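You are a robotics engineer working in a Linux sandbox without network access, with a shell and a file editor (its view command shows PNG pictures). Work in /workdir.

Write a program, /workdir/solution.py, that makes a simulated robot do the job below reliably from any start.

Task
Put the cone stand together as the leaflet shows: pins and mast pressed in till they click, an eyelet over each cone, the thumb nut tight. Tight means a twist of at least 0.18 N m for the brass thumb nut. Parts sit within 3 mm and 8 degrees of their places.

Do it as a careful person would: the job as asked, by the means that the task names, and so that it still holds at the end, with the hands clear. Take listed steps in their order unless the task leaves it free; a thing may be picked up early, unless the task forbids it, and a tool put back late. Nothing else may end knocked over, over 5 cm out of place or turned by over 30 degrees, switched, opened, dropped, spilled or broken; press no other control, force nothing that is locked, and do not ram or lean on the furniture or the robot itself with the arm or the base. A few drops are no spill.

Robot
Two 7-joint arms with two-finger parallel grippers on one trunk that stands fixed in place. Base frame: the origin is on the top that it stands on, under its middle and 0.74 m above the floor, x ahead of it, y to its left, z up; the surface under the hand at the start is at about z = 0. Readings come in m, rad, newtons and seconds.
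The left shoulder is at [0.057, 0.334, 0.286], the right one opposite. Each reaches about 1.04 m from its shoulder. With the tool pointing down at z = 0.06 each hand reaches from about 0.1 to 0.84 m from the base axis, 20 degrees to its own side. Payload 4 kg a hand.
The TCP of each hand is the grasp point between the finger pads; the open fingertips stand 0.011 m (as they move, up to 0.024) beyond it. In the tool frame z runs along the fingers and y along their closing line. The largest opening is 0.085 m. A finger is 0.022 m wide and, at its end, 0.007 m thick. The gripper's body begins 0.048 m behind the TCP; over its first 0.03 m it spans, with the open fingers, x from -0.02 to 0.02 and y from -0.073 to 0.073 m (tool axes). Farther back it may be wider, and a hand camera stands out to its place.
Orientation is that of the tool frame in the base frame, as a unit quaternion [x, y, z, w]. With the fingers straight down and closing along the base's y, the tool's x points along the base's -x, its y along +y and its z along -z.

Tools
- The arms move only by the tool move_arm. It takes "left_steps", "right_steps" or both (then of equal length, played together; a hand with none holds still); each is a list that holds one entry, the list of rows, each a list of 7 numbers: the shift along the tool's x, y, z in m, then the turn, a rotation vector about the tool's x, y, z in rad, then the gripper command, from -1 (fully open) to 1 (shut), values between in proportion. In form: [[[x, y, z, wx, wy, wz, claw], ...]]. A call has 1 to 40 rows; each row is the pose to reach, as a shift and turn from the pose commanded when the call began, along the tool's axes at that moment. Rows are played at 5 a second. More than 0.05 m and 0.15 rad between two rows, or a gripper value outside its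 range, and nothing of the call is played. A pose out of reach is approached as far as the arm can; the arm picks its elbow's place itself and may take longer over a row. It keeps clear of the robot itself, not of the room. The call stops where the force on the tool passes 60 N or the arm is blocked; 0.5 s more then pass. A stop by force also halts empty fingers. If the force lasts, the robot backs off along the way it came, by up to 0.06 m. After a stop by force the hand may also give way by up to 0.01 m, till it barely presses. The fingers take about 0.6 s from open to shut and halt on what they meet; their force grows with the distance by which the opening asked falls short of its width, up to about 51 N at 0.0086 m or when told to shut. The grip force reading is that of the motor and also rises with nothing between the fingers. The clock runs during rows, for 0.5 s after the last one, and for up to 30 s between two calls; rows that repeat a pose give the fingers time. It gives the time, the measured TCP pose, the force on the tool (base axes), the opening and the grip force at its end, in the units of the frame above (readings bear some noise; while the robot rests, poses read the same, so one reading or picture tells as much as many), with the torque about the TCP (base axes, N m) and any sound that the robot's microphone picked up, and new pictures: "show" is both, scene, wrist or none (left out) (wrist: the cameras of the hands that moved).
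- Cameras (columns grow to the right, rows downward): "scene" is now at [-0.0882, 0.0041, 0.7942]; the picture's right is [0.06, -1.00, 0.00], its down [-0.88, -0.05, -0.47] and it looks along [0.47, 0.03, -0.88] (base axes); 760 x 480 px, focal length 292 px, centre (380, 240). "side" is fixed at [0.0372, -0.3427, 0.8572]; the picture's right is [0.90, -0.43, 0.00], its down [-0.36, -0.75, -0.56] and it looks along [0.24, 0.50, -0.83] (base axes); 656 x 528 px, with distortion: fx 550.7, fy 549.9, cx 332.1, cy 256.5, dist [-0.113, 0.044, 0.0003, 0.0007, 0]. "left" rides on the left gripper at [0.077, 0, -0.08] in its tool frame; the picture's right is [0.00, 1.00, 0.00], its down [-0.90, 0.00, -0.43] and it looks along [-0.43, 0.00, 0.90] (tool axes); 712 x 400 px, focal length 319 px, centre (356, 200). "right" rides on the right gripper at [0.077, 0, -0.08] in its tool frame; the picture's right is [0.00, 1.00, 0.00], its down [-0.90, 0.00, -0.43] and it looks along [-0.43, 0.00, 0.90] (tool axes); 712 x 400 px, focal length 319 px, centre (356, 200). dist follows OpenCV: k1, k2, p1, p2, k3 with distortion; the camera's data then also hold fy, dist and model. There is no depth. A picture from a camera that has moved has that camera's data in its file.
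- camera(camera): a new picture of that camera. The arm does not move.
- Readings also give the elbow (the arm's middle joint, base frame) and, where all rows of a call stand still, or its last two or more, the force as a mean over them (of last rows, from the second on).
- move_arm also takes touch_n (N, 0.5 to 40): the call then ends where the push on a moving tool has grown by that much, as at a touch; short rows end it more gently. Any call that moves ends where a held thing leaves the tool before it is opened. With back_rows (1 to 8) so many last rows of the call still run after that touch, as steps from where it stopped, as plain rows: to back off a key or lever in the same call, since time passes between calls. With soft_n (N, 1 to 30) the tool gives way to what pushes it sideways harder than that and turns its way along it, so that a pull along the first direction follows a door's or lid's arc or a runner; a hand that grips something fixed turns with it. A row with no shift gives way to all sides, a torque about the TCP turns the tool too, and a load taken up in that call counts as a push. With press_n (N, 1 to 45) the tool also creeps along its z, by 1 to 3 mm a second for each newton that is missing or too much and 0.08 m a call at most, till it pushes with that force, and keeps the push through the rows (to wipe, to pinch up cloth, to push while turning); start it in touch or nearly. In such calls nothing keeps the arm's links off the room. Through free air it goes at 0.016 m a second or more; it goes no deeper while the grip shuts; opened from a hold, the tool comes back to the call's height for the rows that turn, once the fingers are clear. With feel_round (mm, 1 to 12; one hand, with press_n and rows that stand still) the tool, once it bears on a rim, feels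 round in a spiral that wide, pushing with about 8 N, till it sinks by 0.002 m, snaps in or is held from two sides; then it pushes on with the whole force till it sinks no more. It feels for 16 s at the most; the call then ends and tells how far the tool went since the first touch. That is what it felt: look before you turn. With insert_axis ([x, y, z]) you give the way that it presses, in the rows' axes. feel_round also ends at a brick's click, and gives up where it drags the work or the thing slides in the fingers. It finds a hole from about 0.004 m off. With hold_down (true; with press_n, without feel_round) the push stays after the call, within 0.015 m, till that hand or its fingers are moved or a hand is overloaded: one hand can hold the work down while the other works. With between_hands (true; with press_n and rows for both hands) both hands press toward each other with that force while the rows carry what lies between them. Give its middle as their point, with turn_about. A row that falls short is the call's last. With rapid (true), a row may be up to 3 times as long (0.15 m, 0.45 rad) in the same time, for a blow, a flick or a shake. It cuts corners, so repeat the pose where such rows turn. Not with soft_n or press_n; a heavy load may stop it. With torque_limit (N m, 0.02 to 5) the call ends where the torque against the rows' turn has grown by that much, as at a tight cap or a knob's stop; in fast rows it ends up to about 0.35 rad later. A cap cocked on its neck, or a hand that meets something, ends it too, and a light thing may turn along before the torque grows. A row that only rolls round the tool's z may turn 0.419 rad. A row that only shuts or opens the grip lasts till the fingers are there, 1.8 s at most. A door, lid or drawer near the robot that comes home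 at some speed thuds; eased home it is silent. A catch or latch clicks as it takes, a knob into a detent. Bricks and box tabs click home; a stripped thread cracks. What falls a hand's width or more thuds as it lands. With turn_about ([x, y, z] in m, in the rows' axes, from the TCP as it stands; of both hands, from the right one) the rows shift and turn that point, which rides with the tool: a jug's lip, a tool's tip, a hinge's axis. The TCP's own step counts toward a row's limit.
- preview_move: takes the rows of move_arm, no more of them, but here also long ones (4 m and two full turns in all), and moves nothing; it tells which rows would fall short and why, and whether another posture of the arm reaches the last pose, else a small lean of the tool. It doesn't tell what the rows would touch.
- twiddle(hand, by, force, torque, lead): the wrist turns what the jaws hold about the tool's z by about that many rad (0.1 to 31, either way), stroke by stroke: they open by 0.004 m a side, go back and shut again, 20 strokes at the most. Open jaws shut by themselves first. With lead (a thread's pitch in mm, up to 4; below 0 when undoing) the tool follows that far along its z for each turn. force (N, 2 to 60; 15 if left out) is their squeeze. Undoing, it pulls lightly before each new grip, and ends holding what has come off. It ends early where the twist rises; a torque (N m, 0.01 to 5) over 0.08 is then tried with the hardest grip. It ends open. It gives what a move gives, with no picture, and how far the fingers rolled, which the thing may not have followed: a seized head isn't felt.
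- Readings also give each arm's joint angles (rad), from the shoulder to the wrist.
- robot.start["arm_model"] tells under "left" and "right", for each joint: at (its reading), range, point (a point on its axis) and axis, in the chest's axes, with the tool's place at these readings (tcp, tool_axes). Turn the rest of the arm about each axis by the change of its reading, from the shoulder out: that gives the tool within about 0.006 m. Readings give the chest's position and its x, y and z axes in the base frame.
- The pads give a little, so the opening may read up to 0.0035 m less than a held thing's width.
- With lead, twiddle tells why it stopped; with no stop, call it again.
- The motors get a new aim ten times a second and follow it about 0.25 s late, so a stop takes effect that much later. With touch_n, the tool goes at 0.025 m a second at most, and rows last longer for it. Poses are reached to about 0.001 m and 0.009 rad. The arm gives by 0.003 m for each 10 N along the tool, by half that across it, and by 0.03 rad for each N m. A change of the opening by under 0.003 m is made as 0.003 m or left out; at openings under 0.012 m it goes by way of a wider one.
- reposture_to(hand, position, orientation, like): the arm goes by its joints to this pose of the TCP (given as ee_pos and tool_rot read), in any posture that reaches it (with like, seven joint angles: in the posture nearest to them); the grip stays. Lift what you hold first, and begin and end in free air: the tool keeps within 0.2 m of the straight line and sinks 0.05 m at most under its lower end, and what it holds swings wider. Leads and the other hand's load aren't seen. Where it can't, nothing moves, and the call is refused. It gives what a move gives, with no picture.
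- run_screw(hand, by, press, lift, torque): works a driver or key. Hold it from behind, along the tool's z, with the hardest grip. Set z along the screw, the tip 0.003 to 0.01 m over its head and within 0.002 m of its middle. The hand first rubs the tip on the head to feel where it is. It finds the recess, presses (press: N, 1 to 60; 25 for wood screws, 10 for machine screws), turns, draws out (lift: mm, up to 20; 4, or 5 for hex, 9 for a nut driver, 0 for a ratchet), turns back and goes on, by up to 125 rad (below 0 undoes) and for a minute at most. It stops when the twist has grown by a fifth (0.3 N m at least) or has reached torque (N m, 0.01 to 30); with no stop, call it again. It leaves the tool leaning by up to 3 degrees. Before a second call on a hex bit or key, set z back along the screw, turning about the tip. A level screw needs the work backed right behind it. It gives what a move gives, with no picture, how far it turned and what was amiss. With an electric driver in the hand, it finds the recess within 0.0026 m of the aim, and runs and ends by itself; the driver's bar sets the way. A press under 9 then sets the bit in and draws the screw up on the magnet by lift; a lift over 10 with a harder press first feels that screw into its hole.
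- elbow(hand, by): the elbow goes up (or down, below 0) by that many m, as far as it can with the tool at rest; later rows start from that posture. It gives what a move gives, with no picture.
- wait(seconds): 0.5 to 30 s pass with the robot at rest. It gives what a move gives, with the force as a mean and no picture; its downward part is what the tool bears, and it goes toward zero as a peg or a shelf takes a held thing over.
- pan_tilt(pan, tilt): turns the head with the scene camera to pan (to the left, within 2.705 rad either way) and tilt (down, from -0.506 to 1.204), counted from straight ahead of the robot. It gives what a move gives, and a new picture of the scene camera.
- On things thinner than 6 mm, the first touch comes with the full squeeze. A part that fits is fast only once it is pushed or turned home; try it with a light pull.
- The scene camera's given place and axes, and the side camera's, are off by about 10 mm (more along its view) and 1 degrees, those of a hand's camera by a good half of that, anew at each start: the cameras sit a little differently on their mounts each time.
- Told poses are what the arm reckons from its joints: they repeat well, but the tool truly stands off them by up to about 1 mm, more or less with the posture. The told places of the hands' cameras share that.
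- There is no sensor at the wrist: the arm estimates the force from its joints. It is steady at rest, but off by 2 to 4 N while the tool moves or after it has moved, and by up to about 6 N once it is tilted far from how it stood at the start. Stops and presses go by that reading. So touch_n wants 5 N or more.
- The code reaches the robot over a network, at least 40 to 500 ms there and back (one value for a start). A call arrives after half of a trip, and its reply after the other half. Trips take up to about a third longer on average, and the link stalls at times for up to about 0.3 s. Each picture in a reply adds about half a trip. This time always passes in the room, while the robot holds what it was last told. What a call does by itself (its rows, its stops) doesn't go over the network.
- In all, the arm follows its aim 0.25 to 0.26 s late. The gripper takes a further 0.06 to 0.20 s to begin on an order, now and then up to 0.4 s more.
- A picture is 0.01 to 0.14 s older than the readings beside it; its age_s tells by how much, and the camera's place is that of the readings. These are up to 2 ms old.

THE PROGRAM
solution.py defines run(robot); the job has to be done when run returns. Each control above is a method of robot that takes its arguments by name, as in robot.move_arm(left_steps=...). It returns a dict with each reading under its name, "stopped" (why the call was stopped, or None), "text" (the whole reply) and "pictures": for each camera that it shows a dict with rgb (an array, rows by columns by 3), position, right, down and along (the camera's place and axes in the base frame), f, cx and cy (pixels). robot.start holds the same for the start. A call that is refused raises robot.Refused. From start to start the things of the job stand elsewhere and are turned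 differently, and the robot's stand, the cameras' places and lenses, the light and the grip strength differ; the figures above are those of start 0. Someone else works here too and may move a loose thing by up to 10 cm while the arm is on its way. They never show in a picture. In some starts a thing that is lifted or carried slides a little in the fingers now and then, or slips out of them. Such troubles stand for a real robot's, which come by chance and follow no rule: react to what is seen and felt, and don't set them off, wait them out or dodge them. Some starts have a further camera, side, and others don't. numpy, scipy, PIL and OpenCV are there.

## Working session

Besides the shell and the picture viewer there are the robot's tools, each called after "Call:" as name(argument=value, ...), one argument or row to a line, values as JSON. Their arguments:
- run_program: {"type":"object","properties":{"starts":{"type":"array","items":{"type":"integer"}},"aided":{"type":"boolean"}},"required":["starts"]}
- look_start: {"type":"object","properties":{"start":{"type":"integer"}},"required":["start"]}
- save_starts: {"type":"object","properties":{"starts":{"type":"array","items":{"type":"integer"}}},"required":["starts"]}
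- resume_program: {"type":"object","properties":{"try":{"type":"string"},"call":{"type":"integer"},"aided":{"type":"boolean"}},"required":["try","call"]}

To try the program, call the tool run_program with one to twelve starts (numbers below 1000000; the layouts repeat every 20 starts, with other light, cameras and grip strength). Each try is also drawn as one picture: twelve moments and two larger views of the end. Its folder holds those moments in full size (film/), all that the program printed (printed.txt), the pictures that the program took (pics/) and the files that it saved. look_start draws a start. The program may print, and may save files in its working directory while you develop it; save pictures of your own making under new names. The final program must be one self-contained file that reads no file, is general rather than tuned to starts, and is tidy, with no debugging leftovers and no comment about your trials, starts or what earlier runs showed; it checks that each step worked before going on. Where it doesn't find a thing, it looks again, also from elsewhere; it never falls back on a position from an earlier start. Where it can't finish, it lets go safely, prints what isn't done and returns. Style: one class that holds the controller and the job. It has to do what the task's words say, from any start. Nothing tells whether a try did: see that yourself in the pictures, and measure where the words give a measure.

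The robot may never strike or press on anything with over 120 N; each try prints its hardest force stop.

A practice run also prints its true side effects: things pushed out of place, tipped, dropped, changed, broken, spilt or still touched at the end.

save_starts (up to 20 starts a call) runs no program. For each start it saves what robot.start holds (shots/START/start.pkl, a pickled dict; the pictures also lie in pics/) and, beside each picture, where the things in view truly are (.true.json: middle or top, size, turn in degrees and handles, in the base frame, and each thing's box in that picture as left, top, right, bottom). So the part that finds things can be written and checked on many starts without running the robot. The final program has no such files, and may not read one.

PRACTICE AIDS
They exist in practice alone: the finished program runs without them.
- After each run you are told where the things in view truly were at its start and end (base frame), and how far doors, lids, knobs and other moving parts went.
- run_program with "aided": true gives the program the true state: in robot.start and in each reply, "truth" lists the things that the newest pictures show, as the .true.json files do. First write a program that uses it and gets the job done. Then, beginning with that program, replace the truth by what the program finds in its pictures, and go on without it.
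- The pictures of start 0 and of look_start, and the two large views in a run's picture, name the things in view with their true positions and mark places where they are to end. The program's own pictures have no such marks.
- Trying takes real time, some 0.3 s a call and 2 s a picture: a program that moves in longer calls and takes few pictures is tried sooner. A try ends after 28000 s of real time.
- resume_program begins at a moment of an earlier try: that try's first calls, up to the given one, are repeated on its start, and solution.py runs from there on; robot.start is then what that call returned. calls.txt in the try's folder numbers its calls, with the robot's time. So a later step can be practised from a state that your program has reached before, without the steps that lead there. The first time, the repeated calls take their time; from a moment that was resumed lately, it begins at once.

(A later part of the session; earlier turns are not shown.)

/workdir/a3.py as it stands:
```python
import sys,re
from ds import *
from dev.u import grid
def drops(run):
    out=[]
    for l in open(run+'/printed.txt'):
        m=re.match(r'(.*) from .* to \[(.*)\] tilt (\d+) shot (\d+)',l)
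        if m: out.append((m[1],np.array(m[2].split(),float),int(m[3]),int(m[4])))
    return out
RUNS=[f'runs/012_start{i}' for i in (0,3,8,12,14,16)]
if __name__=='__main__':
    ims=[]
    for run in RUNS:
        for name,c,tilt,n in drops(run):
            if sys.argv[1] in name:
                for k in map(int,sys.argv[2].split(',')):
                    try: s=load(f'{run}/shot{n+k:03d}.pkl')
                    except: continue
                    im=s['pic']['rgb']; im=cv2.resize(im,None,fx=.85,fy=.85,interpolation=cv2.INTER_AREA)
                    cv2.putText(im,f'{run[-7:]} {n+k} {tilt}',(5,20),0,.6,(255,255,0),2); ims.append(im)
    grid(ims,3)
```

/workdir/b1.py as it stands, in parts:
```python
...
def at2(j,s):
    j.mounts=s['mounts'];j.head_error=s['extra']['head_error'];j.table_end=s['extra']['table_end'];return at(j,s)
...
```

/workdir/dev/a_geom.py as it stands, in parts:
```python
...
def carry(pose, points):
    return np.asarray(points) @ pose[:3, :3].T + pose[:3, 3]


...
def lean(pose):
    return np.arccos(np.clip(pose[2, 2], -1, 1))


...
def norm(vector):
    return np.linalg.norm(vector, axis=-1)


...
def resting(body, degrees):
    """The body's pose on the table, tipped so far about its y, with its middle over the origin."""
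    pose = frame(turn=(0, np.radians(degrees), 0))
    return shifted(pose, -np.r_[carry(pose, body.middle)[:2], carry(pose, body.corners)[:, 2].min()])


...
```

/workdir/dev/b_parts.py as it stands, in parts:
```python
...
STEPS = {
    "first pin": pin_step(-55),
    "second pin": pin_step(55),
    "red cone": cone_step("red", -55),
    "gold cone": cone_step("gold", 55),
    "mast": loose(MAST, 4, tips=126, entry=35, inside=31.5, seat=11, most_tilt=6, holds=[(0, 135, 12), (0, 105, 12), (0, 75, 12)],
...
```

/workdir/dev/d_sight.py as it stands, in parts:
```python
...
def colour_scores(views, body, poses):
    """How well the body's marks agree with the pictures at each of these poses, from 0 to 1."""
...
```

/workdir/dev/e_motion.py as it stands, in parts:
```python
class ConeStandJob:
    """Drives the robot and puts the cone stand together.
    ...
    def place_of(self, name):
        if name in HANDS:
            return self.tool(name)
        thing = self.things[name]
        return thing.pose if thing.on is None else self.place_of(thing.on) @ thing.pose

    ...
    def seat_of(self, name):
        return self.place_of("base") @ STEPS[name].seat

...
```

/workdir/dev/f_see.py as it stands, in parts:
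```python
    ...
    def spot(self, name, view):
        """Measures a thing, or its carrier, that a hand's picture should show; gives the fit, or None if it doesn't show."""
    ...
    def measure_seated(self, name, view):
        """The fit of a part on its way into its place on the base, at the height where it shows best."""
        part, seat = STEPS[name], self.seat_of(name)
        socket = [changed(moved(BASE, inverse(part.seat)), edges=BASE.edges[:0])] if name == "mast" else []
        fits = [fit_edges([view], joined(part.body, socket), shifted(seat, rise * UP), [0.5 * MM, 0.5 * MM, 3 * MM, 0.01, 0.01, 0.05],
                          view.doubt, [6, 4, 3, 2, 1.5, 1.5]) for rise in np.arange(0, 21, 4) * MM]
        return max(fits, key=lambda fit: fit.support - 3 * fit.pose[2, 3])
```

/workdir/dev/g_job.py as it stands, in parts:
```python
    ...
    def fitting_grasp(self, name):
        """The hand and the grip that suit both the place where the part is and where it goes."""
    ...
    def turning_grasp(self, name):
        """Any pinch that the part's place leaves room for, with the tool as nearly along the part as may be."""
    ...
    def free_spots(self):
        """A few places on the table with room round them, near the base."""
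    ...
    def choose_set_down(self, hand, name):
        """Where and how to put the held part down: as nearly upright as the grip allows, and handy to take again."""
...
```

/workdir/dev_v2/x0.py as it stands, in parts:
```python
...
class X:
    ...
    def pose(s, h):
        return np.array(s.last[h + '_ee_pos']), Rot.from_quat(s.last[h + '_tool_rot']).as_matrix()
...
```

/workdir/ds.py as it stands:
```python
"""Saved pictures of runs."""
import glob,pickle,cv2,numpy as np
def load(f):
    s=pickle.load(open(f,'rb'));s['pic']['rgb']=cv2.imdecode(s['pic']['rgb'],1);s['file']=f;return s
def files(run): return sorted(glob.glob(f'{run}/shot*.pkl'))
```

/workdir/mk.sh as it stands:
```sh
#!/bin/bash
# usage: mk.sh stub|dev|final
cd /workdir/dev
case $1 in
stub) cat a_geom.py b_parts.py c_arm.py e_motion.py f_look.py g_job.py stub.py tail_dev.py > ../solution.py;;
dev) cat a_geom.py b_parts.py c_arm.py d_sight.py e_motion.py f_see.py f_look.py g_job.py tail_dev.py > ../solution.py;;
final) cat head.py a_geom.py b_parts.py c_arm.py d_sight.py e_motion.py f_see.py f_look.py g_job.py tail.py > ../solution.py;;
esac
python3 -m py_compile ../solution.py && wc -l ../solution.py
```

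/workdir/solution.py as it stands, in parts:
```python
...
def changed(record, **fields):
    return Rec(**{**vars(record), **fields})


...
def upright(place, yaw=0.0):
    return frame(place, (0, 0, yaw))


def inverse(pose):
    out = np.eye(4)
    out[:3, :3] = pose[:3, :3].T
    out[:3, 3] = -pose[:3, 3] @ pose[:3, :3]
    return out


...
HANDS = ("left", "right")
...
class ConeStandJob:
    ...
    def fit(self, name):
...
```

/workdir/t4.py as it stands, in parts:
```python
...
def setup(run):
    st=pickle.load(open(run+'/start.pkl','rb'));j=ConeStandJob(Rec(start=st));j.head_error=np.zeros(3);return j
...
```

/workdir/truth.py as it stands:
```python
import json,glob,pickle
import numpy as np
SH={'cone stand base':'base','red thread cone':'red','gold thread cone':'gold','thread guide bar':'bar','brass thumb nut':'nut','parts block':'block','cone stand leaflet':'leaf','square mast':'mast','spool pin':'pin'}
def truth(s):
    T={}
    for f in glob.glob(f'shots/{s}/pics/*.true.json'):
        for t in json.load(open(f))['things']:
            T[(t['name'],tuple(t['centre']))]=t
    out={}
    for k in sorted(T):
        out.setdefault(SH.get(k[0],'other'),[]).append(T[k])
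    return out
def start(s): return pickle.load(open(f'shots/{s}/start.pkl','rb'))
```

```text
    j.mounts.pop(h,None);fs=[j.locate('base',at(j,s),.1) for s in shots if s['camera']==h and 'calibrate' in s['tag']][-4:]
    if not fs: return
    f=j.adjust_mount(h,fs);f.each=[round(float(x.score),2) for x in fs]
    j.mounts[h]=f.mount;return f
def draw(v,rgb,items,z=3,pad=15):
    im=cv2.resize((255*(rgb/255.)**.7).astype(np.uint8),None,fx=z,fy=z,interpolation=cv2.INTER_CUBIC);al=[]
    for body,pose in items:
        m=match_edges(v,body,pose,1.5)
        if m is None: continue
        p=project(v,carry(pose,m.points));al.append(p)
        for q,o,s in zip((p+.5)*z-.5,m.offset,m.strength): cv2.circle(im,(int(q[0]*16),int(q[1]*16)),16,(0,255,255) if abs(o)<.7 and s>.3 else (255,0,255),-1,cv2.LINE_AA,4)
    if not al: return im[:10,:10]
    al=np.vstack(al);a=np.maximum(al.min(0)-pad,0).astype(int)*z;b=(al.max(0)+pad).astype(int)*z
    return im[a[1]:b[1],a[0]:b[0]]
RUNS=['runs/009_start0','runs/009_start1']+[f'runs/010_start{i}' for i in (2,4,5,6,7,8,9,10)]
if __name__=='__main__':
  for run in RUNS:
    j=setup(run);shots=[load(f) for f in files(run)]
    for h in HANDS:
        f=calib(j,shots,h)
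        if f: print(run,h,'mount',f.mount[:3,3]*1e3,np.degrees(turn_of(f.mount)),'base',(f.pose[:3,3]-j.place_of('base')[:3,3])[:2]*1e3,f'sup {f.support:.2f}',f.each)
exec(open('/workdir/ev.py').read())
exec(open('dev/e_motion.py').read()+open('dev/f_see.py').read())
KEY={'leaflet':'leaf','base':'base','block':'block','red cone':'red','gold cone':'gold','guide bar':'bar','thumb nut':'nut'}
for s in map(int,sys.argv[1:]) if sys.argv[1:] else range(20):
    d=start(s);T=truth(s);j=ConeStandJob(Rec(start=d));t0=time.time()
    v=j.view_of('scene',d['pictures']['scene'])
    for n in SOUGHT: j.search(n,v)
    j.measure_table(v)
    def rep():
        o=''
        for n,k in KEY.items():
            t=j.things[n]
            if t.lost: o+=f' {k[:2]}   --   ';continue
            e=norm(np.array(T[k][0]['centre'][:2])-t.pose[:2,3])*1e3 if k in T else -1
            y=np.degrees(wrap(heading(t.pose)-np.radians(T[k][0]['yaw']),2*np.pi/PARTS[n].sides)) if k in T and PARTS[n].sides<4 else 0
            o+=f' {k[:2]}{t.seen_by[0]}{e:3.0f}{y:4.0f}'
        return o
    a=rep()
    for h in ('right','left'): j.refresh(j.view_of(h,d['pictures'][h]))
    sh=carry(inverse(j.place_of('leaflet')),j.arms['right'].points[0])
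    print(f'{s:2d}',rep(),f'| end {j.table_end:.2f} ({j.table_end-sh[0]:.2f})',None if j.head_error is None else (j.head_error*1e3).round(),f'{time.time()-t0:.1f}s',flush=True)
exec(open('b1.py').read().split("if __name__")[0])
import glob,collections
R=collections.defaultdict(list)
for run in sorted(glob.glob('runs/011_*')):
    j=setup(run)
    for f in files(run):
        s=pickle.load(open(f,'rb'))
        if not s['tag'].endswith('line_up/look'): continue
        s=load(f);v=at2(j,s);name=j.riders(s['camera'])[0]
        b=j.measure_load(name,v)
        t=min([t for t in s['truth'] if KEY[name] in t['name']],key=lambda t:norm(j.place_of(name)[:3,3]-t['centre']))
        e=(carry(j.place_of(name),STEPS[name].body.middle)-t['centre'])*1e3
        R[name.split()[-1]].append((b.support,norm(e),np.degrees(lean(j.place_of(name))),t['tilt'],b.pose[2,3]*1e3,f[9:]))
for k,v in R.items():
    v.sort();print(k,len(v),'median',round(v[len(v)//2][0],2),'max err',max(x[1] for x in v).round(1),'max lean',max(x[2] for x in v).round(1))
    for x in v[:4]+[x for x in v[4:] if abs(x[4])>2.5 or x[1]>2]: print('   ',np.round(x[:5],2),x[5])
"""Kinematic stand-in for the robot, to try the planner on the saved layouts."""
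import sys,time
src=open('solution.py').read()
exec(src[:src.index('import pickle, sys, time, traceback')])
from truth import truth,start
class Refused(Exception): pass
class Fake:
    Refused=Refused
    def __init__(s,n,rng=None):
        s.start=dict(start(n));s.T=[dict(t) for k,v in truth(n).items() for t in v]
        s.start['truth']=s.T;s.st=dict(s.start);s.arms={h:make_arm(s.start,h) for h in HANDS};s.t=0;s.job=None;s.log=[]
    def set(s,h,pose,q):
        s.st[h+'_ee_pos']=pose[:3,3].tolist();s.st[h+'_tool_rot']=Rotation.from_matrix(pose[:3,:3]).as_quat().tolist();s.st[h+'_joint angles']=list(q)
    def rep(s,**k):
        s.st['time']=round(s.t);return {**s.st,'text':'','stopped':None,**k}
    def camera(s,camera): return dict(pictures={camera:None},truth=s.T)
    def reposture_to(s,hand,position,orientation,like):
        s.t+=1+3*np.abs(np.array(like)-s.st[hand+'_joint angles']).max()
        s.set(hand,frame(position,Rotation.from_quat(orientation).as_rotvec()),like);s.log.append((hand[0],round(position[2],2)));return s.rep()
    def move_arm(s,left_steps=None,right_steps=None,**k):
        h='left' if left_steps else 'right';rows=(left_steps or right_steps)[0];r=rows[-1];s.t+=.5+.2*len(rows)
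        pose=s.job.tool(h)@frame(r[:3],r[3:6]);q0=np.array(s.st[h+'_joint angles'])
        q,ok=solve(s.arms[h],pose[None],q0[2],q0)
        if ok[0]: s.set(h,pose,q[0])
        s.st[h+'_width']=(1-r[6])/2*.085 if r[6]<1 else s.want
        return s.rep()
class J(ConeStandJob):
    def choose_grasp(s,name):
        p=super().choose_grasp(name);s.robot.want=STEPS[name].width;s.plan=p;return p
    def set_in(s,hand,name):
        s.reach(hand,shifted(s.tool(hand),-s.height_over_seat(name)*UP));return True
    def screw_down(s,h): return 0
    def measure_load(s,n,v): pass
    def confirm(s,name,hand,heard):
        p=s.plan;s.out.append(f"{name.split()[0]}:{hand[0]} {p.cost:.1f}"+(f" sw{p.swivel}" if p.swivel else "")+(f" tilt{np.pi-lean(p.grip):.2f}" if lean(p.grip)<3.1 else ""))
import builtins
if __name__=='__main__':
  for n in map(int,sys.argv[1:]) if sys.argv[1:] else range(20):
    f=Fake(n)
    if not any(t['name']=='parts block' for t in f.T): f.T.append(dict(name='parts block',centre=[.38,.17,.016],yaw=-40,foot_top_z=[0,.032]))
    j=f.job=J(f);j.out=[];t=time.time();P=print;print=lambda *a,**k:None
    try: j.run()
    except RuntimeError as e: j.out.append('FAIL '+str(e))
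    print=P;print(n,' | '.join(j.out),'t',round(f.t),'cpu',round(time.time()-t),'moves',len(f.log),'zmax',max(z for h,z in f.log) if f.log else None,flush=True)
```

```bash
cd /workdir && cat > dev/tail_dev.py <<'E'


import pickle, sys, time, traceback


class Spy:
    """Development only: logs calls and saves pictures."""
    def __init__(self, robot):
        self.r, self.start, self.Refused, self.n, self.k = robot, robot.start, robot.Refused, 0, 0
        self.log = open("log.txt", "w", buffering=1)
        self.job = None
        self.cpu = time.process_time()

    def stack(self):
        skip = ("run", "call", "wrapped", "stack", "<module>", "play", "<genexpr>", "<lambda>", "_run_code", "_run_module_as_main", "fit", "complete", "put_in", "noted", "look_from", "glide")
        return [f.name for f in traceback.extract_stack() if f.name not in skip][-5:]

    def __getattr__(self, name):
        def wrapped(**kw):
            self.k += 1
            cpu = time.process_time() - self.cpu
            try:
                rep = getattr(self.r, name)(**kw)
            except self.Refused as e:
                print(self.k, name, "REFUSED", e, kw, file=self.log)
                raise
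            self.cpu = time.process_time()
            st = "/".join(self.stack())
            if name in ("camera", "pan_tilt"):
                cam = kw.get("camera", "scene")
                self.n += 1
                pic = dict(rep["pictures"][cam])
                pic["rgb"] = cv2.imencode(".png", np.ascontiguousarray(pic["rgb"], np.uint8))[1]
                job = self.job
                self.truth = rep.get("truth")
                pickle.dump(dict(pic=pic, camera=cam, state={k: v for k, v in job.state.items() if k not in ("pictures", "truth", "text")},
                                 truth=rep.get("truth"), tag=st, things={k: vars(v) for k, v in job.things.items()}, mounts=job.mounts,
                                 extra=dict(head_error=job.head_error, table_end=job.table_end, fallen=job.fallen, decoys=job.decoys), call=self.k),
                            open(f"shot{self.n:03d}.pkl", "wb"))
                print(self.k, f"cpu {cpu:.1f} shot", self.n, cam, st, file=self.log)
                return rep
            h = kw.get("hand") or ("left" if "left_steps" in kw else "right" if "right_steps" in kw else self.job.busy or "left")
            opts = {k: v for k, v in kw.items() if k in ("press_n", "touch_n", "feel_round")}
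            extra = [l for l in rep["text"].splitlines() if not l.startswith(("left", "right", "chest", "head", "time", "pictures", "truth"))]
            like = ""
            if "like" in kw:
                like = f"dq {np.abs(np.array(kw['like']) - rep[h + '_joint angles']).max():.2f} q {np.round(rep[h + '_joint angles'], 1).tolist()}"
            print(self.k, f"t {rep['time']:.0f} cpu {cpu:.1f}", st, name, h[0], opts or "", rep[h + "_ee_pos"], "w", rep[h + "_width"], "F", rep[h + "_contact_force"], like, " | ".join(extra)[:260], file=self.log)
            return rep
        return wrapped


KEY = {"first pin": "spool pin", "second pin": "spool pin", "red cone": "red thread", "gold cone": "gold thread", "mast": "square mast", "guide bar": "guide bar", "thumb nut": "thumb nut"}


def against_truth(job, name, pose):
    c = carry(pose, STEPS[name].body.middle)
    ts = [t for t in getattr(job.robot, "truth", None) or [] if KEY[name] in t["name"]]
    out = f"at {(c * 1e3).round().astype(int).tolist()} lean {np.degrees(lean(pose)):.0f}"
    if ts:
        t = min(ts, key=lambda t: norm(c - t["centre"]))
        out += f"/{t['tilt']} err {((c - t['centre']) * 1e3).round(1).tolist()}"
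    return out


def note(method, tell):
    plain = getattr(ConeStandJob, method)

    def noted(self, *a, **k):
        out = plain(self, *a, **k)
        print("##", method, tell(self, out, *a), file=self.robot.log)
        return out
    setattr(ConeStandJob, method, noted)


def tell_plan(j, p, *a):
    if p.cost == np.inf:
        return f"{a} none"
    return f"{a} {p.hand} cost {p.cost:.1f} tool lean {np.degrees(np.pi - lean(p.pose)):.0f} cam {p.pose[2, 0]:.1f}" + (
        f" slant {np.degrees(slant(p.grip)):.0f} tcp {(p.grip[:3, 3] * 1e3).round().tolist()}" if hasattr(p, "grip") else f" rest {np.degrees(lean(p.rest)):.0f}")


note("locate_fallen", lambda j, f, n, vs, r: f"{n} views {len(vs)} score {f.score:.2f} " + (against_truth(j, n, f.pose) if f.score else ""))
note("measure_load", lambda j, ok, n, v: f"{n} {ok} slant {np.degrees(slant(j.things[n].pose)):.1f} " + against_truth(j, n, j.place_of(n)))
note("measure_seated", lambda j, f, n, v: f"{n} sup {f.support:.2f} dz {(f.pose - j.seat_of(n))[2, 3] * 1e3:.1f} " + against_truth(j, n, f.pose))
note("fitting_grasp", tell_plan)
note("turning_grasp", tell_plan)
note("choose_set_down", tell_plan)
note("screw_down", lambda j, t, h: f"twist {t:.2f}")
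plain_print = print


def run(robot):
    global print
    spy = Spy(robot)

    def print(*a, **k):
        if "file" not in k:
            plain_print("!!", *a, file=spy.log)
            a = (*a, f"[{spy.k}]")
        plain_print(*a, **k)
    pickle.dump({k: v for k, v in robot.start.items()}, open("start.pkl", "wb"))
    spy.job = ConeStandJob(spy)
    spy.job.run()
E
./mk.sh dev; cat ev.py; cat > b6.py <<'E'
exec(open('b1.py').read().split("if __name__")[0])
import glob,collections
R=collections.defaultdict(list);names=list(STEPS)
for run in sorted(glob.glob('runs/011_*'))[:7]:
    j=setup(run)
    for f in files(run):
        s=pickle.load(open(f,'rb'))
        if not s['tag'].endswith('confirm/look'): continue
        s=load(f);v=at2(j,s);k=len(s['done'])
        if k<6:
            b=j.measure_seated(names[k+1],v);R[names[k+1].split()[-1]].append(round(b.support,2))
for k,v in R.items(): print(k,sorted(float(x) for x in v))
E
python3 b6.py
```

```text
1734 ../solution.py
"""Helpers to try the vision on saved pictures."""
import sys,time,json
exec(''.join(open('/workdir/dev/'+f).read() for f in ('a_geom.py','b_parts.py','c_arm.py','d_sight.py')))
from truth import truth,start
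from ds import files,load
from dev.u import grid
np.set_printoptions(precision=2,suppress=True,linewidth=200)
def toolpose(st,h): return frame(st[h+'_ee_pos'],Rotation.from_quat(st[h+'_tool_rot']).as_rotvec())
pin [0.1, 0.11, 0.11, 0.11, 0.11, 0.14]
cone [0.02, 0.09, 0.1, 0.1, 0.11, 0.14, 0.29, 0.32, 0.38, 0.46, 0.54, 0.6]
mast [0.05, 0.1, 0.16, 0.19, 0.23, 0.29]
bar [0.07, 0.08, 0.1, 0.11, 0.14, 0.2]
nut [0.11, 0.14, 0.17, 0.18, 0.18, 0.24]
```

```bash
cd /workdir && cat > b6.py <<'E'
exec(open('b1.py').read().split("if __name__")[0])
import glob,collections
R=collections.defaultdict(list);names=list(STEPS)
for run in sorted(glob.glob('runs/011_*')):
    j=setup(run)
    for f in files(run):
        s=pickle.load(open(f,'rb'))
        if not s['tag'].endswith('confirm/look'): continue
        s=load(f);v=at2(j,s);k=len(s['done'])
        for d in (0,1):
          if k+d<7:
            n=names[k+d];b=j.measure_seated(n,v);R[n.split()[-1],d].append((round(float(b.support),2),round(float(colour_scores([v],STEPS[n].body,b.pose[None])[0]),2)))
for k,v in sorted(R.items()): print(k,sorted(v,key=lambda x:x[1]*(1-2*k[1]))[:6])
E
python3 b6.py
```

```text
('bar', 0) [(0.89, 0.77), (0.82, 0.77), (0.88, 0.9), (0.87, 0.93), (0.78, 0.94), (0.84, 0.94)]
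('bar', 1) [(0.2, 0.06), (0.19, 0.04), (0.19, 0.03), (0.21, 0.01), (0.11, 0.01), (0.1, 0.0)]
('cone', 0) [(0.9, 0.36), (0.86, 0.42), (0.77, 0.42), (0.87, 0.42), (0.83, 0.45), (0.86, 0.45)]
('cone', 1) [(0.54, 0.13), (0.6, 0.13), (0.53, 0.13), (0.6, 0.13), (0.44, 0.13), (0.0, 0.13)]
('mast', 0) [(0.88, 0.31), (0.62, 0.37), (0.77, 0.43), (0.84, 0.5), (0.76, 0.55), (0.79, 0.6)]
('mast', 1) [(0.19, 0.4), (0.23, 0.4), (0.17, 0.4), (0.36, 0.4), (0.29, 0.37), (0.14, 0.32)]
('nut', 0) [(0.98, 0.85), (0.81, 0.91), (0.93, 1.0), (0.85, 1.0), (0.78, 1.0), (0.97, 1.0)]
('nut', 1) [(0.17, 0.0), (0.11, 0.0), (0.18, 0.0), (0.14, 0.0), (0.18, 0.0), (0.24, 0.0)]
('pin', 0) [(0.12, 0.0), (0.81, 0.41), (0.8, 0.51), (0.76, 0.53), (0.9, 0.57), (0.85, 0.61)]
('pin', 1) [(0.11, 0.0), (0.11, 0.0), (0.11, 0.0), (0.11, 0.0), (0.1, 0.0), (0.14, 0.0)]
```

```bash
cd /workdir && python3 - <<'E'
def sub(f,a,b,n=1):
    s=open(f).read(); assert s.count(a)>=1,(f,a); open(f,'w').write(s.replace(a,b,n))
sub('/workdir/dev/f_see.py','''        return max(fits, key=lambda fit: fit.support - 3 * fit.pose[2, 3])''','''        best = max(fits, key=lambda fit: fit.support - 3 * fit.pose[2, 3])
        return changed(best, support=best.support * min(colour_scores([view], part.body, best.pose[None])[0] / 0.3, 1))''')
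E
./mk.sh dev; python3 -m pyflakes solution.py 2>/dev/null | head; cat > t12.py <<'E'
"""planner test on saved layouts: grasps for upright and fallen parts"""
import sys,time
src=open('solution.py').read()
exec(src[:src.index('import pickle, sys, time, traceback')])
from truth import truth,start
import pickle
from ds import files,load
run=sys.argv[1]
st=pickle.load(open(run+'/start.pkl','rb'));j=ConeStandJob(Rec(start=st))
s=load(files(run)[9]);j.state.update(s['state']);j.things={k:Rec(**v) for k,v in s['things'].items()};j.mounts={h:np.eye(4) for h in HANDS};j.table_end=s['extra']['table_end']
def tell(p):
    if p.cost==np.inf: return 'none'
    return f"{p.hand} cost {p.cost:.1f} lean {np.degrees(np.pi-lean(p.pose)):.0f} cam {p.pose[2,0]:.1f}"+(f" slant {np.degrees(slant(p.grip)):.0f} tcp {(p.grip[:3,3]*1e3).round()}" if hasattr(p,'grip') else f" rest {np.degrees(lean(p.rest)):.0f} z{p.rest[2,3]*1e3:.0f}")
rng=np.random.default_rng(0)
for name,deg in (('second pin',105.5),('red cone',97),('mast',90),('thumb nut',180),('thumb nut',53)):
    old=j.things[name];spot=j.free_spots()[1].place
    j.things[name]=Rec(on=None,pose=upright(spot,rng.uniform(0,6.3))@resting(STEPS[name].body,deg),lost=False)
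    print(name,deg,spot.round(2))
    for k in range(5):
        t=time.time();p=j.fitting_grasp(name)
        if p.cost<np.inf: print('   fit',tell(p));break
        p=j.turning_grasp(name);print('   turn',tell(p),f'{time.time()-t:.1f}s')
        if p.cost==np.inf: break
        j.things[name]=Rec(on=p.hand,pose=inverse(p.grip),lost=False,width=p.width);t=time.time()
        q=j.choose_set_down(p.hand,name);print('   down',tell(q),f'{time.time()-t:.1f}s')
        d=np.degrees(lean(q.rest));d={15:0,105:90}.get(round(d),d) if 'pin' not in name else d
        j.things[name]=Rec(on=None,pose=upright(q.rest[:3,3]*[1,1,0],np.arctan2(q.rest[1,2],q.rest[0,2]))@resting(STEPS[name].body,d),lost=False)
    j.things[name]=old
E
python3 t12.py runs/011_start3
```

```text
1735 ../solution.py
second pin 105.5 [0.17 0.16 0.  ]
   turn left cost 17.9 lean 34 cam -0.6 slant 71 tcp [19.  0. 38.] 0.8s
   down left cost 4.6 lean 37 cam 0.6 rest 34 z2 0.3s
   fit right cost 5.1 lean 34 cam -0.6 slant 0 tcp [ 0.  0. 41.]
red cone 97 [0.17 0.16 0.  ]
   turn right cost 19.3 lean 17 cam -0.3 slant 80 tcp [13.  0. 36.] 1.3s
   down right cost 4.8 lean 17 cam -0.3 rest 97 z21 0.4s
   turn right cost 11.5 lean 54 cam 0.8 slant 43 tcp [-15.   0.  44.] 0.9s
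   down right cost 3.0 lean 43 cam -0.7 rest 0 z0 0.4s
   fit right cost 2.4 lean 0 cam 0.0 slant 0 tcp [ 0.  0. 44.]
mast 90 [0.17 0.16 0.  ]
   turn right cost 17.8 lean 34 cam 0.6 slant 56 tcp [-22.   0. 141.] 0.5s
   down right cost 2.9 lean 56 cam -0.8 rest 0 z0 0.3s
   fit right cost 1.1 lean 0 cam 0.0 slant 0 tcp [  0.   0. 151.]
thumb nut 180 [0.17 0.16 0.  ]
   turn right cost 30.0 lean 54 cam 0.8 slant 126 tcp [-13.   0.  -6.] 1.8s
   down right cost 6.2 lean 36 cam -0.6 rest 90 z16 0.4s
   turn right cost 11.9 lean 54 cam 0.8 slant 36 tcp [-14.   0.  25.] 0.9s
   down right cost 5.3 lean 36 cam -0.6 rest 0 z3 0.4s
   fit right cost 2.6 lean 0 cam 0.0 slant 0 tcp [ 0.  0. 30.]
thumb nut 53 [0.17 0.16 0.  ]
   turn right cost 10.3 lean 34 cam 0.6 slant 19 tcp [-6.  0. 28.] 1.1s
   down right cost 5.2 lean 19 cam -0.3 rest 0 z0 0.4s
   fit right cost 2.6 lean 0 cam 0.0 slant 0 tcp [ 0.  0. 30.]
```

Call:
run_program(
  starts=[7,17,19,11,5,13,0,3],
  aided=true,
)

```text
start 7: the program ran to its end; ended at 857 s after 303 calls; force stops 0; side effects: none; picture: runs/013_start7/film.png
truly, at the start (base frame, m): cone stand base middle [0.286, 0.074, 0.018], turned -42.0 degrees; red thread cone middle [0.207, -0.072, 0.033], turned -103.0 degrees; gold thread cone middle [0.141, -0.164, 0.033], turned -56.0 degrees; thread guide bar middle [0.055, 0.107, 0.005], turned -41.0 degrees; spool pin middle [0.314, 0.322, 0.057], turned 78.0 degrees; spool pin middle [0.368, 0.31, 0.057], turned 78.0 degrees; square mast middle [0.421, 0.299, 0.101], turned -102.0 degrees; brass thumb nut middle [0.364, 0.159, 0.009], turned 125.0 degrees; cone stand leaflet middle [0.49, -0.058, 0.133], turned -136.0 degrees; red small triangle patch middle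 [0.571, 0.485, 0.01], turned -135.0 degrees; red small triangle patch middle [0.631, 0.545, 0.01], turned -135.0 degrees; yellow large triangle patch middle [0.665, 0.466, 0.01], turned -138.0 degrees; parts block middle [0.368, 0.31, 0.016], turned -12.0 degrees; red small triangle patch middle [0.691, 0.605, 0.01], turned -135.0 degrees; blue large triangle patch middle [0.704, 0.385, 0.01], turned -133.0 degrees; red small triangle patch middle [0.751, 0.545, 0.01], turned -135.0 degrees
truly, at the end (base frame, m): cone stand base middle [0.286, 0.074, 0.018], turned -42.0 degrees; red thread cone middle [0.245, 0.11, 0.059], turned 161.0 degrees; gold thread cone middle [0.327, 0.036, 0.059], turned 156.0 degrees; thread guide bar middle [0.286, 0.074, 0.186], turned -42.0 degrees; spool pin middle [0.245, 0.111, 0.048], turned -42.0 degrees; spool pin middle [0.327, 0.037, 0.048], turned -166.0 degrees; square mast middle [0.286, 0.074, 0.104], turned -132.0 degrees; brass thumb nut middle [0.286, 0.074, 0.199], turned -146.0 degrees; cone stand leaflet middle [0.49, -0.058, 0.133], turned -136.0 degrees; parts block middle [0.367, 0.31, 0.016], turned -12.0 degrees; red small triangle patch middle [0.571, 0.485, 0.01], turned -135.0 degrees; red small triangle patch middle [0.631, 0.545, 0.01], turned -135.0 degrees; yellow large triangle patch middle [0.665, 0.466, 0.01], turned -138.0 degrees
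Second pin: the second pin slipped out of the fingers. [78]
Gold cone: the right hand has no free way. [178]
The cone stand is put together. [303]

start 17: the program ran to its end; ended at 660 s after 227 calls; force stops 0; side effects: none; picture: runs/013_start17/film.png
truly, at the start (base frame, m): cone stand base middle [0.272, 0.035, 0.018], turned 39.0 degrees; red thread cone middle [0.076, -0.091, 0.033], turned -130.0 degrees; gold thread cone middle [0.41, -0.009, 0.033], turned 116.0 degrees; thread guide bar middle [0.111, -0.164, 0.005], turned 53.0 degrees; spool pin middle [0.391, 0.239, 0.057], turned 11.0 degrees; spool pin middle [0.401, 0.185, 0.057], turned 11.0 degrees; square mast middle [0.411, 0.131, 0.101], turned -169.0 degrees; brass thumb nut middle [0.114, 0.056, 0.009], turned 150.0 degrees; red small triangle patch middle [0.571, 0.414, 0.01], turned -135.0 degrees; cone stand leaflet middle [0.482, -0.148, 0.133], turned -134.0 degrees; red small triangle patch middle [0.631, 0.474, 0.01], turned -135.0 degrees; yellow large triangle patch middle [0.665, 0.395, 0.01], turned -138.0 degrees; red small triangle patch middle [0.691, 0.534, 0.01], turned -135.0 degrees; blue large triangle patch middle [0.704, 0.314, 0.01], turned -133.0 degrees; red small triangle patch middle [0.751, 0.474, 0.01], turned -135.0 degrees; green square patch middle [0.662, 0.649, 0.01], turned -132.0 degrees
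truly, at the end (base frame, m): cone stand base middle [0.272, 0.035, 0.018], turned 39.0 degrees; red thread cone middle [0.23, 0.0, 0.059], turned -58.0 degrees; gold thread cone middle [0.315, 0.069, 0.059], turned 58.0 degrees; thread guide bar middle [0.272, 0.035, 0.186], turned 41.0 degrees; spool pin middle [0.229, 0.0, 0.048], turned -21.0 degrees; spool pin middle [0.314, 0.069, 0.048], turned 148.0 degrees; square mast middle [0.272, 0.035, 0.104], turned 129.0 degrees; brass thumb nut middle [0.272, 0.035, 0.199], turned 15.0 degrees; cone stand leaflet middle [0.482, -0.148, 0.133], turned -134.0 degrees; parts block middle [0.401, 0.185, 0.016], turned -79.0 degrees
The cone stand is put together. [227]

start 19: the program ran to its end; ended at 735 s after 268 calls; force stops 0; side effects: none; picture: runs/013_start19/film.png
truly, at the start (base frame, m): cone stand base middle [0.231, 0.053, 0.018], turned -86.0 degrees; red thread cone middle [0.406, 0.131, 0.033], turned 5.0 degrees; gold thread cone middle [0.459, -0.221, 0.033], turned 92.0 degrees; thread guide bar middle [0.403, -0.121, 0.005], turned -57.0 degrees; spool pin middle [0.256, 0.237, 0.057], turned 88.0 degrees; spool pin middle [0.311, 0.235, 0.057], turned 88.0 degrees; square mast middle [0.366, 0.233, 0.101], turned -92.0 degrees; brass thumb nut middle [0.538, -0.252, 0.009], turned -169.0 degrees; cone stand leaflet middle [0.586, 0.031, 0.133], turned -92.0 degrees; parts block middle [0.311, 0.235, 0.016], turned -2.0 degrees; blue large triangle patch middle [0.426, 0.52, 0.01], turned -88.0 degrees; blue large triangle patch middle [0.506, 0.54, 0.01], turned -88.0 degrees; yellow large triangle patch middle [0.341, 0.55, 0.01], turned -93.0 degrees;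 red small triangle patch middle [0.26, 0.497, 0.01], turned -90.0 degrees
truly, at the end (base frame, m): cone stand base middle [0.231, 0.053, 0.018], turned -86.0 degrees; red thread cone middle [0.228, 0.107, 0.059], turned -42.0 degrees; gold thread cone middle [0.235, -0.002, 0.059], turned -88.0 degrees; thread guide bar middle [0.231, 0.053, 0.186], turned -86.0 degrees; spool pin middle [0.227, 0.108, 0.048], turned 109.0 degrees; spool pin middle [0.235, -0.002, 0.048], turned 111.0 degrees; square mast middle [0.231, 0.053, 0.104], turned -86.0 degrees; brass thumb nut middle [0.231, 0.053, 0.199], turned 164.0 degrees; parts block middle [0.311, 0.235, 0.016], turned -2.0 degrees; red small triangle patch middle [0.26, 0.582, 0.01], turned -90.0 degrees; red small triangle patch middle [0.26, 0.497, 0.01], turned -90.0 degrees; cone stand leaflet middle [0.586, 0.031, 0.133], turned -92.0 degrees; red small triangle patch middle [0.26, 0.667, 0.01], turned -90.0 degrees; green square patch middle [0.159, 0.727, 0.01], turned -87.0 degrees; yellow large triangle patch middle [0.341, 0.55, 0.01], turned -93.0 degrees
Second pin: the second pin slipped out of the fingers. [72]
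The cone stand is put together. [268]

start 11: the program ran to its end; ended at 707 s after 251 calls; force stops 0; side effects: none; picture: runs/013_start11/film.png
truly, at the start (base frame, m): cone stand base middle [0.291, 0.115, 0.018], turned 33.0 degrees; red thread cone middle [0.468, 0.091, 0.033], turned 159.0 degrees; gold thread cone middle [0.326, -0.031, 0.033], turned 25.0 degrees; thread guide bar middle [0.081, -0.025, 0.005], turned -133.0 degrees; spool pin middle [0.405, 0.274, 0.057], turned 42.0 degrees; spool pin middle [0.443, 0.234, 0.057], turned 42.0 degrees; square mast middle [0.48, 0.193, 0.101], turned -138.0 degrees; brass thumb nut middle [0.245, -0.064, 0.009], turned 37.0 degrees; cone stand leaflet middle [0.522, -0.093, 0.133], turned -136.0 degrees; parts block middle [0.443, 0.234, 0.016], turned -48.0 degrees; red small triangle patch middle [0.606, 0.45, 0.01], turned -135.0 degrees; yellow large triangle patch middle [0.701, 0.431, 0.01], turned -138.0 degrees; red small triangle patch middle [0.666, 0.51, 0.01], turned -135.0 degrees; blue large triangle patch middle [0.74, 0.349, 0.01], turned -133.0 degrees
truly, at the end (base frame, m): cone stand base middle [0.291, 0.115, 0.018], turned 33.0 degrees; red thread cone middle [0.246, 0.086, 0.059], turned -70.0 degrees; gold thread cone middle [0.338, 0.145, 0.059], turned -113.0 degrees; thread guide bar middle [0.292, 0.116, 0.186], turned -147.0 degrees; spool pin middle [0.245, 0.086, 0.048], turned -42.0 degrees; spool pin middle [0.338, 0.145, 0.048], turned -158.0 degrees; square mast middle [0.291, 0.115, 0.104], turned -147.0 degrees; brass thumb nut middle [0.291, 0.115, 0.199], turned 37.0 degrees; parts block middle [0.443, 0.234, 0.016], turned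 -48.0 degrees; cone stand leaflet middle [0.522, -0.093, 0.133], turned -136.0 degrees
The cone stand is put together. [251]

start 5: the program ran to its end; ended at 988 s after 378 calls; force stops 0; side effects: none; picture: runs/013_start5/film.png
truly, at the start (base frame, m): cone stand base middle [0.313, -0.356, 0.018], turned -91.0 degrees; red thread cone middle [0.449, -0.401, 0.033], turned -151.0 degrees; gold thread cone middle [0.422, -0.514, 0.033], turned -4.0 degrees; thread guide bar middle [0.233, -0.638, 0.005], turned -134.0 degrees; spool pin middle [0.373, -0.184, 0.057], turned 99.0 degrees; spool pin middle [0.427, -0.175, 0.057], turned 99.0 degrees; square mast middle [0.481, -0.166, 0.101], turned -81.0 degrees; brass thumb nut middle [0.488, -0.55, 0.009], turned -137.0 degrees; cone stand leaflet middle [0.641, -0.33, 0.133], turned -90.0 degrees; parts block middle [0.427, -0.175, 0.016], turned 9.0 degrees; blue large triangle patch middle [0.476, 0.17, 0.01], turned -88.0 degrees; blue large triangle patch middle [0.556, 0.19, 0.01], turned -88.0 degrees; yellow large triangle patch middle [0.391, 0.2, 0.01], turned -93.0 degrees; red small triangle patch middle [0.311, 0.146, 0.01], turned -90.0 degrees
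truly, at the end (base frame, m): cone stand base middle [0.313, -0.356, 0.018], turned -91.0 degrees; red thread cone middle [0.314, -0.301, 0.059], turned 16.0 degrees; gold thread cone middle [0.312, -0.41, 0.059], turned 162.0 degrees; thread guide bar middle [0.313, -0.355, 0.186], turned -92.0 degrees; spool pin middle [0.314, -0.301, 0.048], turned 90.0 degrees; spool pin middle [0.312, -0.411, 0.048], turned 42.0 degrees; square mast middle [0.313, -0.356, 0.104], turned -91.0 degrees; brass thumb nut middle [0.313, -0.356, 0.199], turned 89.0 degrees; parts block middle [0.427, -0.175, 0.016], turned 9.0 degrees; cone stand leaflet middle [0.641, -0.33, 0.133], turned -90.0 degrees; red small triangle patch middle [0.396, 0.316, 0.01], turned -90.0 degrees; red small triangle patch middle [0.311, 0.316, 0.01], turned -90.0 degrees; yellow large triangle patch middle [0.476, 0.3, 0.01], turned -93.0 degrees; red small triangle patch middle [0.311, 0.231, 0.01], turned -90.0 degrees; yellow large triangle patch middle [0.391, 0.2, 0.01], turned -93.0 degrees; green square patch middle [0.209, 0.377, 0.01], turned -87.0 degrees
Mast: the mast doesn't go in. [169]
Mast: the mast doesn't go in. [191]
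Thumb nut: the thumb nut slipped out of the fingers. [270]
The cone stand is put together. [378]

start 13: the program ran to its end; ended at 856 s after 304 calls; force stops 0; side effects: none; picture: runs/013_start13/film.png
truly, at the start (base frame, m): cone stand base middle [0.387, 0.039, 0.018], turned -26.0 degrees; red thread cone middle [0.45, -0.242, 0.033], turned -52.0 degrees; gold thread cone middle [0.443, -0.094, 0.033], turned 172.0 degrees; thread guide bar middle [0.225, 0.01, 0.005], turned 55.0 degrees; spool pin middle [0.27, 0.198, 0.057], turned 98.0 degrees; spool pin middle [0.325, 0.206, 0.057], turned 98.0 degrees; square mast middle [0.379, 0.214, 0.101], turned -82.0 degrees; brass thumb nut middle [0.264, -0.177, 0.009], turned 85.0 degrees; cone stand leaflet middle [0.631, -0.102, 0.133], turned -89.0 degrees; parts block middle [0.325, 0.206, 0.016], turned 8.0 degrees; blue large triangle patch middle [0.476, 0.47, 0.01], turned -88.0 degrees; yellow large triangle patch middle [0.391, 0.5, 0.01], turned -93.0 degrees; red small triangle patch middle [0.31, 0.447, 0.01], turned -90.0 degrees; blue large triangle patch middle [0.556, 0.49, 0.01], turned -88.0 degrees; red small triangle patch middle [0.31, 0.532, 0.01], turned -90.0 degrees; yellow large triangle patch middle [0.476, 0.6, 0.01], turned -93.0 degrees
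truly, at the end (base frame, m): cone stand base middle [0.386, 0.039, 0.018], turned -27.0 degrees; red thread cone middle [0.337, 0.064, 0.059], turned 138.0 degrees; gold thread cone middle [0.436, 0.014, 0.059], turned 131.0 degrees; thread guide bar middle [0.386, 0.039, 0.186], turned -27.0 degrees; spool pin middle [0.337, 0.064, 0.048], turned -51.0 degrees; spool pin middle [0.435, 0.013, 0.048], turned 39.0 degrees; square mast middle [0.386, 0.039, 0.104], turned -117.0 degrees; brass thumb nut middle [0.386, 0.039, 0.199], turned -84.0 degrees; red small triangle patch middle [0.31, 0.532, 0.01], turned -90.0 degrees; red small triangle patch middle [0.31, 0.617, 0.01], turned -90.0 degrees; parts block middle [0.325, 0.206, 0.016], turned 8.0 degrees; cone stand leaflet middle [0.631, -0.102, 0.133], turned -89.0 degrees; red small triangle patch middle [0.31, 0.447, 0.01], turned -90.0 degrees; red small triangle patch middle [0.395, 0.617, 0.01], turned -90.0 degrees; yellow large triangle patch middle [0.391, 0.5, 0.01], turned -93.0 degrees; yellow large triangle patch middle [0.476, 0.6, 0.01], turned -93.0 degrees
Gold cone: the gold cone slipped out of the fingers. [130]
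Gold cone: the gold cone slipped out of the fingers. [155]
The cone stand is put together. [304]

start 0: the program ran to its end; ended at 815 s after 309 calls; force stops 0; side effects: none; picture: runs/013_start0/film.png
truly, at the start (base frame, m): cone stand base middle [0.24, 0.018, 0.018], turned -131.0 degrees; red thread cone middle [0.245, 0.225, 0.033], turned -58.0 degrees; gold thread cone middle [0.421, -0.011, 0.033], turned 49.0 degrees; thread guide bar middle [0.203, -0.183, 0.005], turned -88.0 degrees; spool pin middle [0.334, 0.151, 0.057], turned 66.0 degrees; spool pin middle [0.384, 0.128, 0.057], turned 66.0 degrees; square mast middle [0.434, 0.106, 0.101], turned -114.0 degrees; brass thumb nut middle [0.317, -0.04, 0.009], turned -104.0 degrees; cone stand leaflet middle [0.467, -0.156, 0.133], turned -135.0 degrees; red small triangle patch middle [0.571, 0.414, 0.01], turned -135.0 degrees; parts block middle [0.384, 0.128, 0.016], turned -24.0 degrees; yellow large triangle patch middle [0.665, 0.395, 0.01], turned -138.0 degrees; blue large triangle patch middle [0.704, 0.314, 0.01], turned -133.0 degrees; red small triangle patch middle [0.631, 0.474, 0.01], turned -135.0 degrees; blue large triangle patch middle [0.775, 0.272, 0.01], turned -133.0 degrees; red small triangle patch middle [0.691, 0.534, 0.01], turned -135.0 degrees
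truly, at the end (base frame, m): cone stand base middle [0.24, 0.018, 0.018], turned -131.0 degrees; red thread cone middle [0.204, -0.024, 0.059], turned 37.0 degrees; gold thread cone middle [0.276, 0.059, 0.059], turned 121.0 degrees; thread guide bar middle [0.24, 0.018, 0.186], turned -129.0 degrees; spool pin middle [0.204, -0.024, 0.048], turned 34.0 degrees; spool pin middle [0.276, 0.059, 0.048], turned 41.0 degrees; square mast middle [0.24, 0.018, 0.104], turned -131.0 degrees; brass thumb nut middle [0.24, 0.018, 0.199], turned -15.0 degrees; parts block middle [0.384, 0.127, 0.016], turned -24.0 degrees; cone stand leaflet middle [0.467, -0.156, 0.133], turned -135.0 degrees
Mast: the mast doesn't go in. [167]
Mast: the mast doesn't go in. [189]
The cone stand is put together. [309]

start 3: the program ran to its end; ended at 1254 s after 482 calls; force stops 0; side effects: none; picture: runs/013_start3/film.png
truly, at the start (base frame, m): cone stand base middle [0.296, 0.057, 0.018], turned 159.0 degrees; red thread cone middle [0.383, -0.228, 0.033], turned 2.0 degrees; gold thread cone middle [0.268, -0.126, 0.033], turned 73.0 degrees; thread guide bar middle [0.372, -0.062, 0.005], turned -168.0 degrees; spool pin middle [0.295, 0.246, 0.057], turned 97.0 degrees; spool pin middle [0.349, 0.253, 0.057], turned 97.0 degrees; square mast middle [0.404, 0.26, 0.101], turned -83.0 degrees; brass thumb nut middle [0.318, -0.341, 0.009], turned 83.0 degrees; blue large triangle patch middle [0.506, 0.54, 0.01], turned -88.0 degrees; blue large triangle patch middle [0.426, 0.52, 0.01], turned -88.0 degrees; cone stand leaflet middle [0.576, 0.017, 0.133], turned -86.0 degrees; yellow large triangle patch middle [0.341, 0.55, 0.01], turned -93.0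 degrees; parts block middle [0.349, 0.253, 0.016], turned 7.0 degrees; yellow large triangle patch middle [0.426, 0.65, 0.01], turned -93.0 degrees; red small triangle patch middle [0.261, 0.496, 0.01], turned -90.0 degrees; red small triangle patch middle [0.261, 0.581, 0.01], turned -90.0 degrees
truly, at the end (base frame, m): cone stand base middle [0.296, 0.057, 0.018], turned 159.0 degrees; red thread cone middle [0.244, 0.077, 0.059], turned -82.0 degrees; gold thread cone middle [0.347, 0.037, 0.059], turned 105.0 degrees; thread guide bar middle [0.372, -0.062, 0.005], turned -168.0 degrees; spool pin middle [0.244, 0.077, 0.048], turned -21.0 degrees; spool pin middle [0.347, 0.038, 0.048], turned 149.0 degrees; square mast middle [0.404, 0.26, 0.101], turned -83.0 degrees; brass thumb nut middle [0.318, -0.341, 0.009], turned 83.0 degrees; parts block middle [0.349, 0.253, 0.016], turned 7.0 degrees; cone stand leaflet middle [0.576, 0.017, 0.133], turned -86.0 degrees
Mast: the left hand gets no good views of the base. [185]
Mast: the left hand gets no good views of the base. [228]
Mast: the left hand gets no good views of the base. [267]
Mast: the left hand gets no good views of the base. [308]
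Mast: the left hand gets no good views of the base. [348]
Mast: the left hand gets no good views of the base. [389]
Mast: the left hand gets no good views of the base. [432]
Mast: the left hand gets no good views of the base. [481]
Giving up: the mast couldn't be fitted. [481]
Not fitted: mast, guide bar, thumb nut. [482]
```

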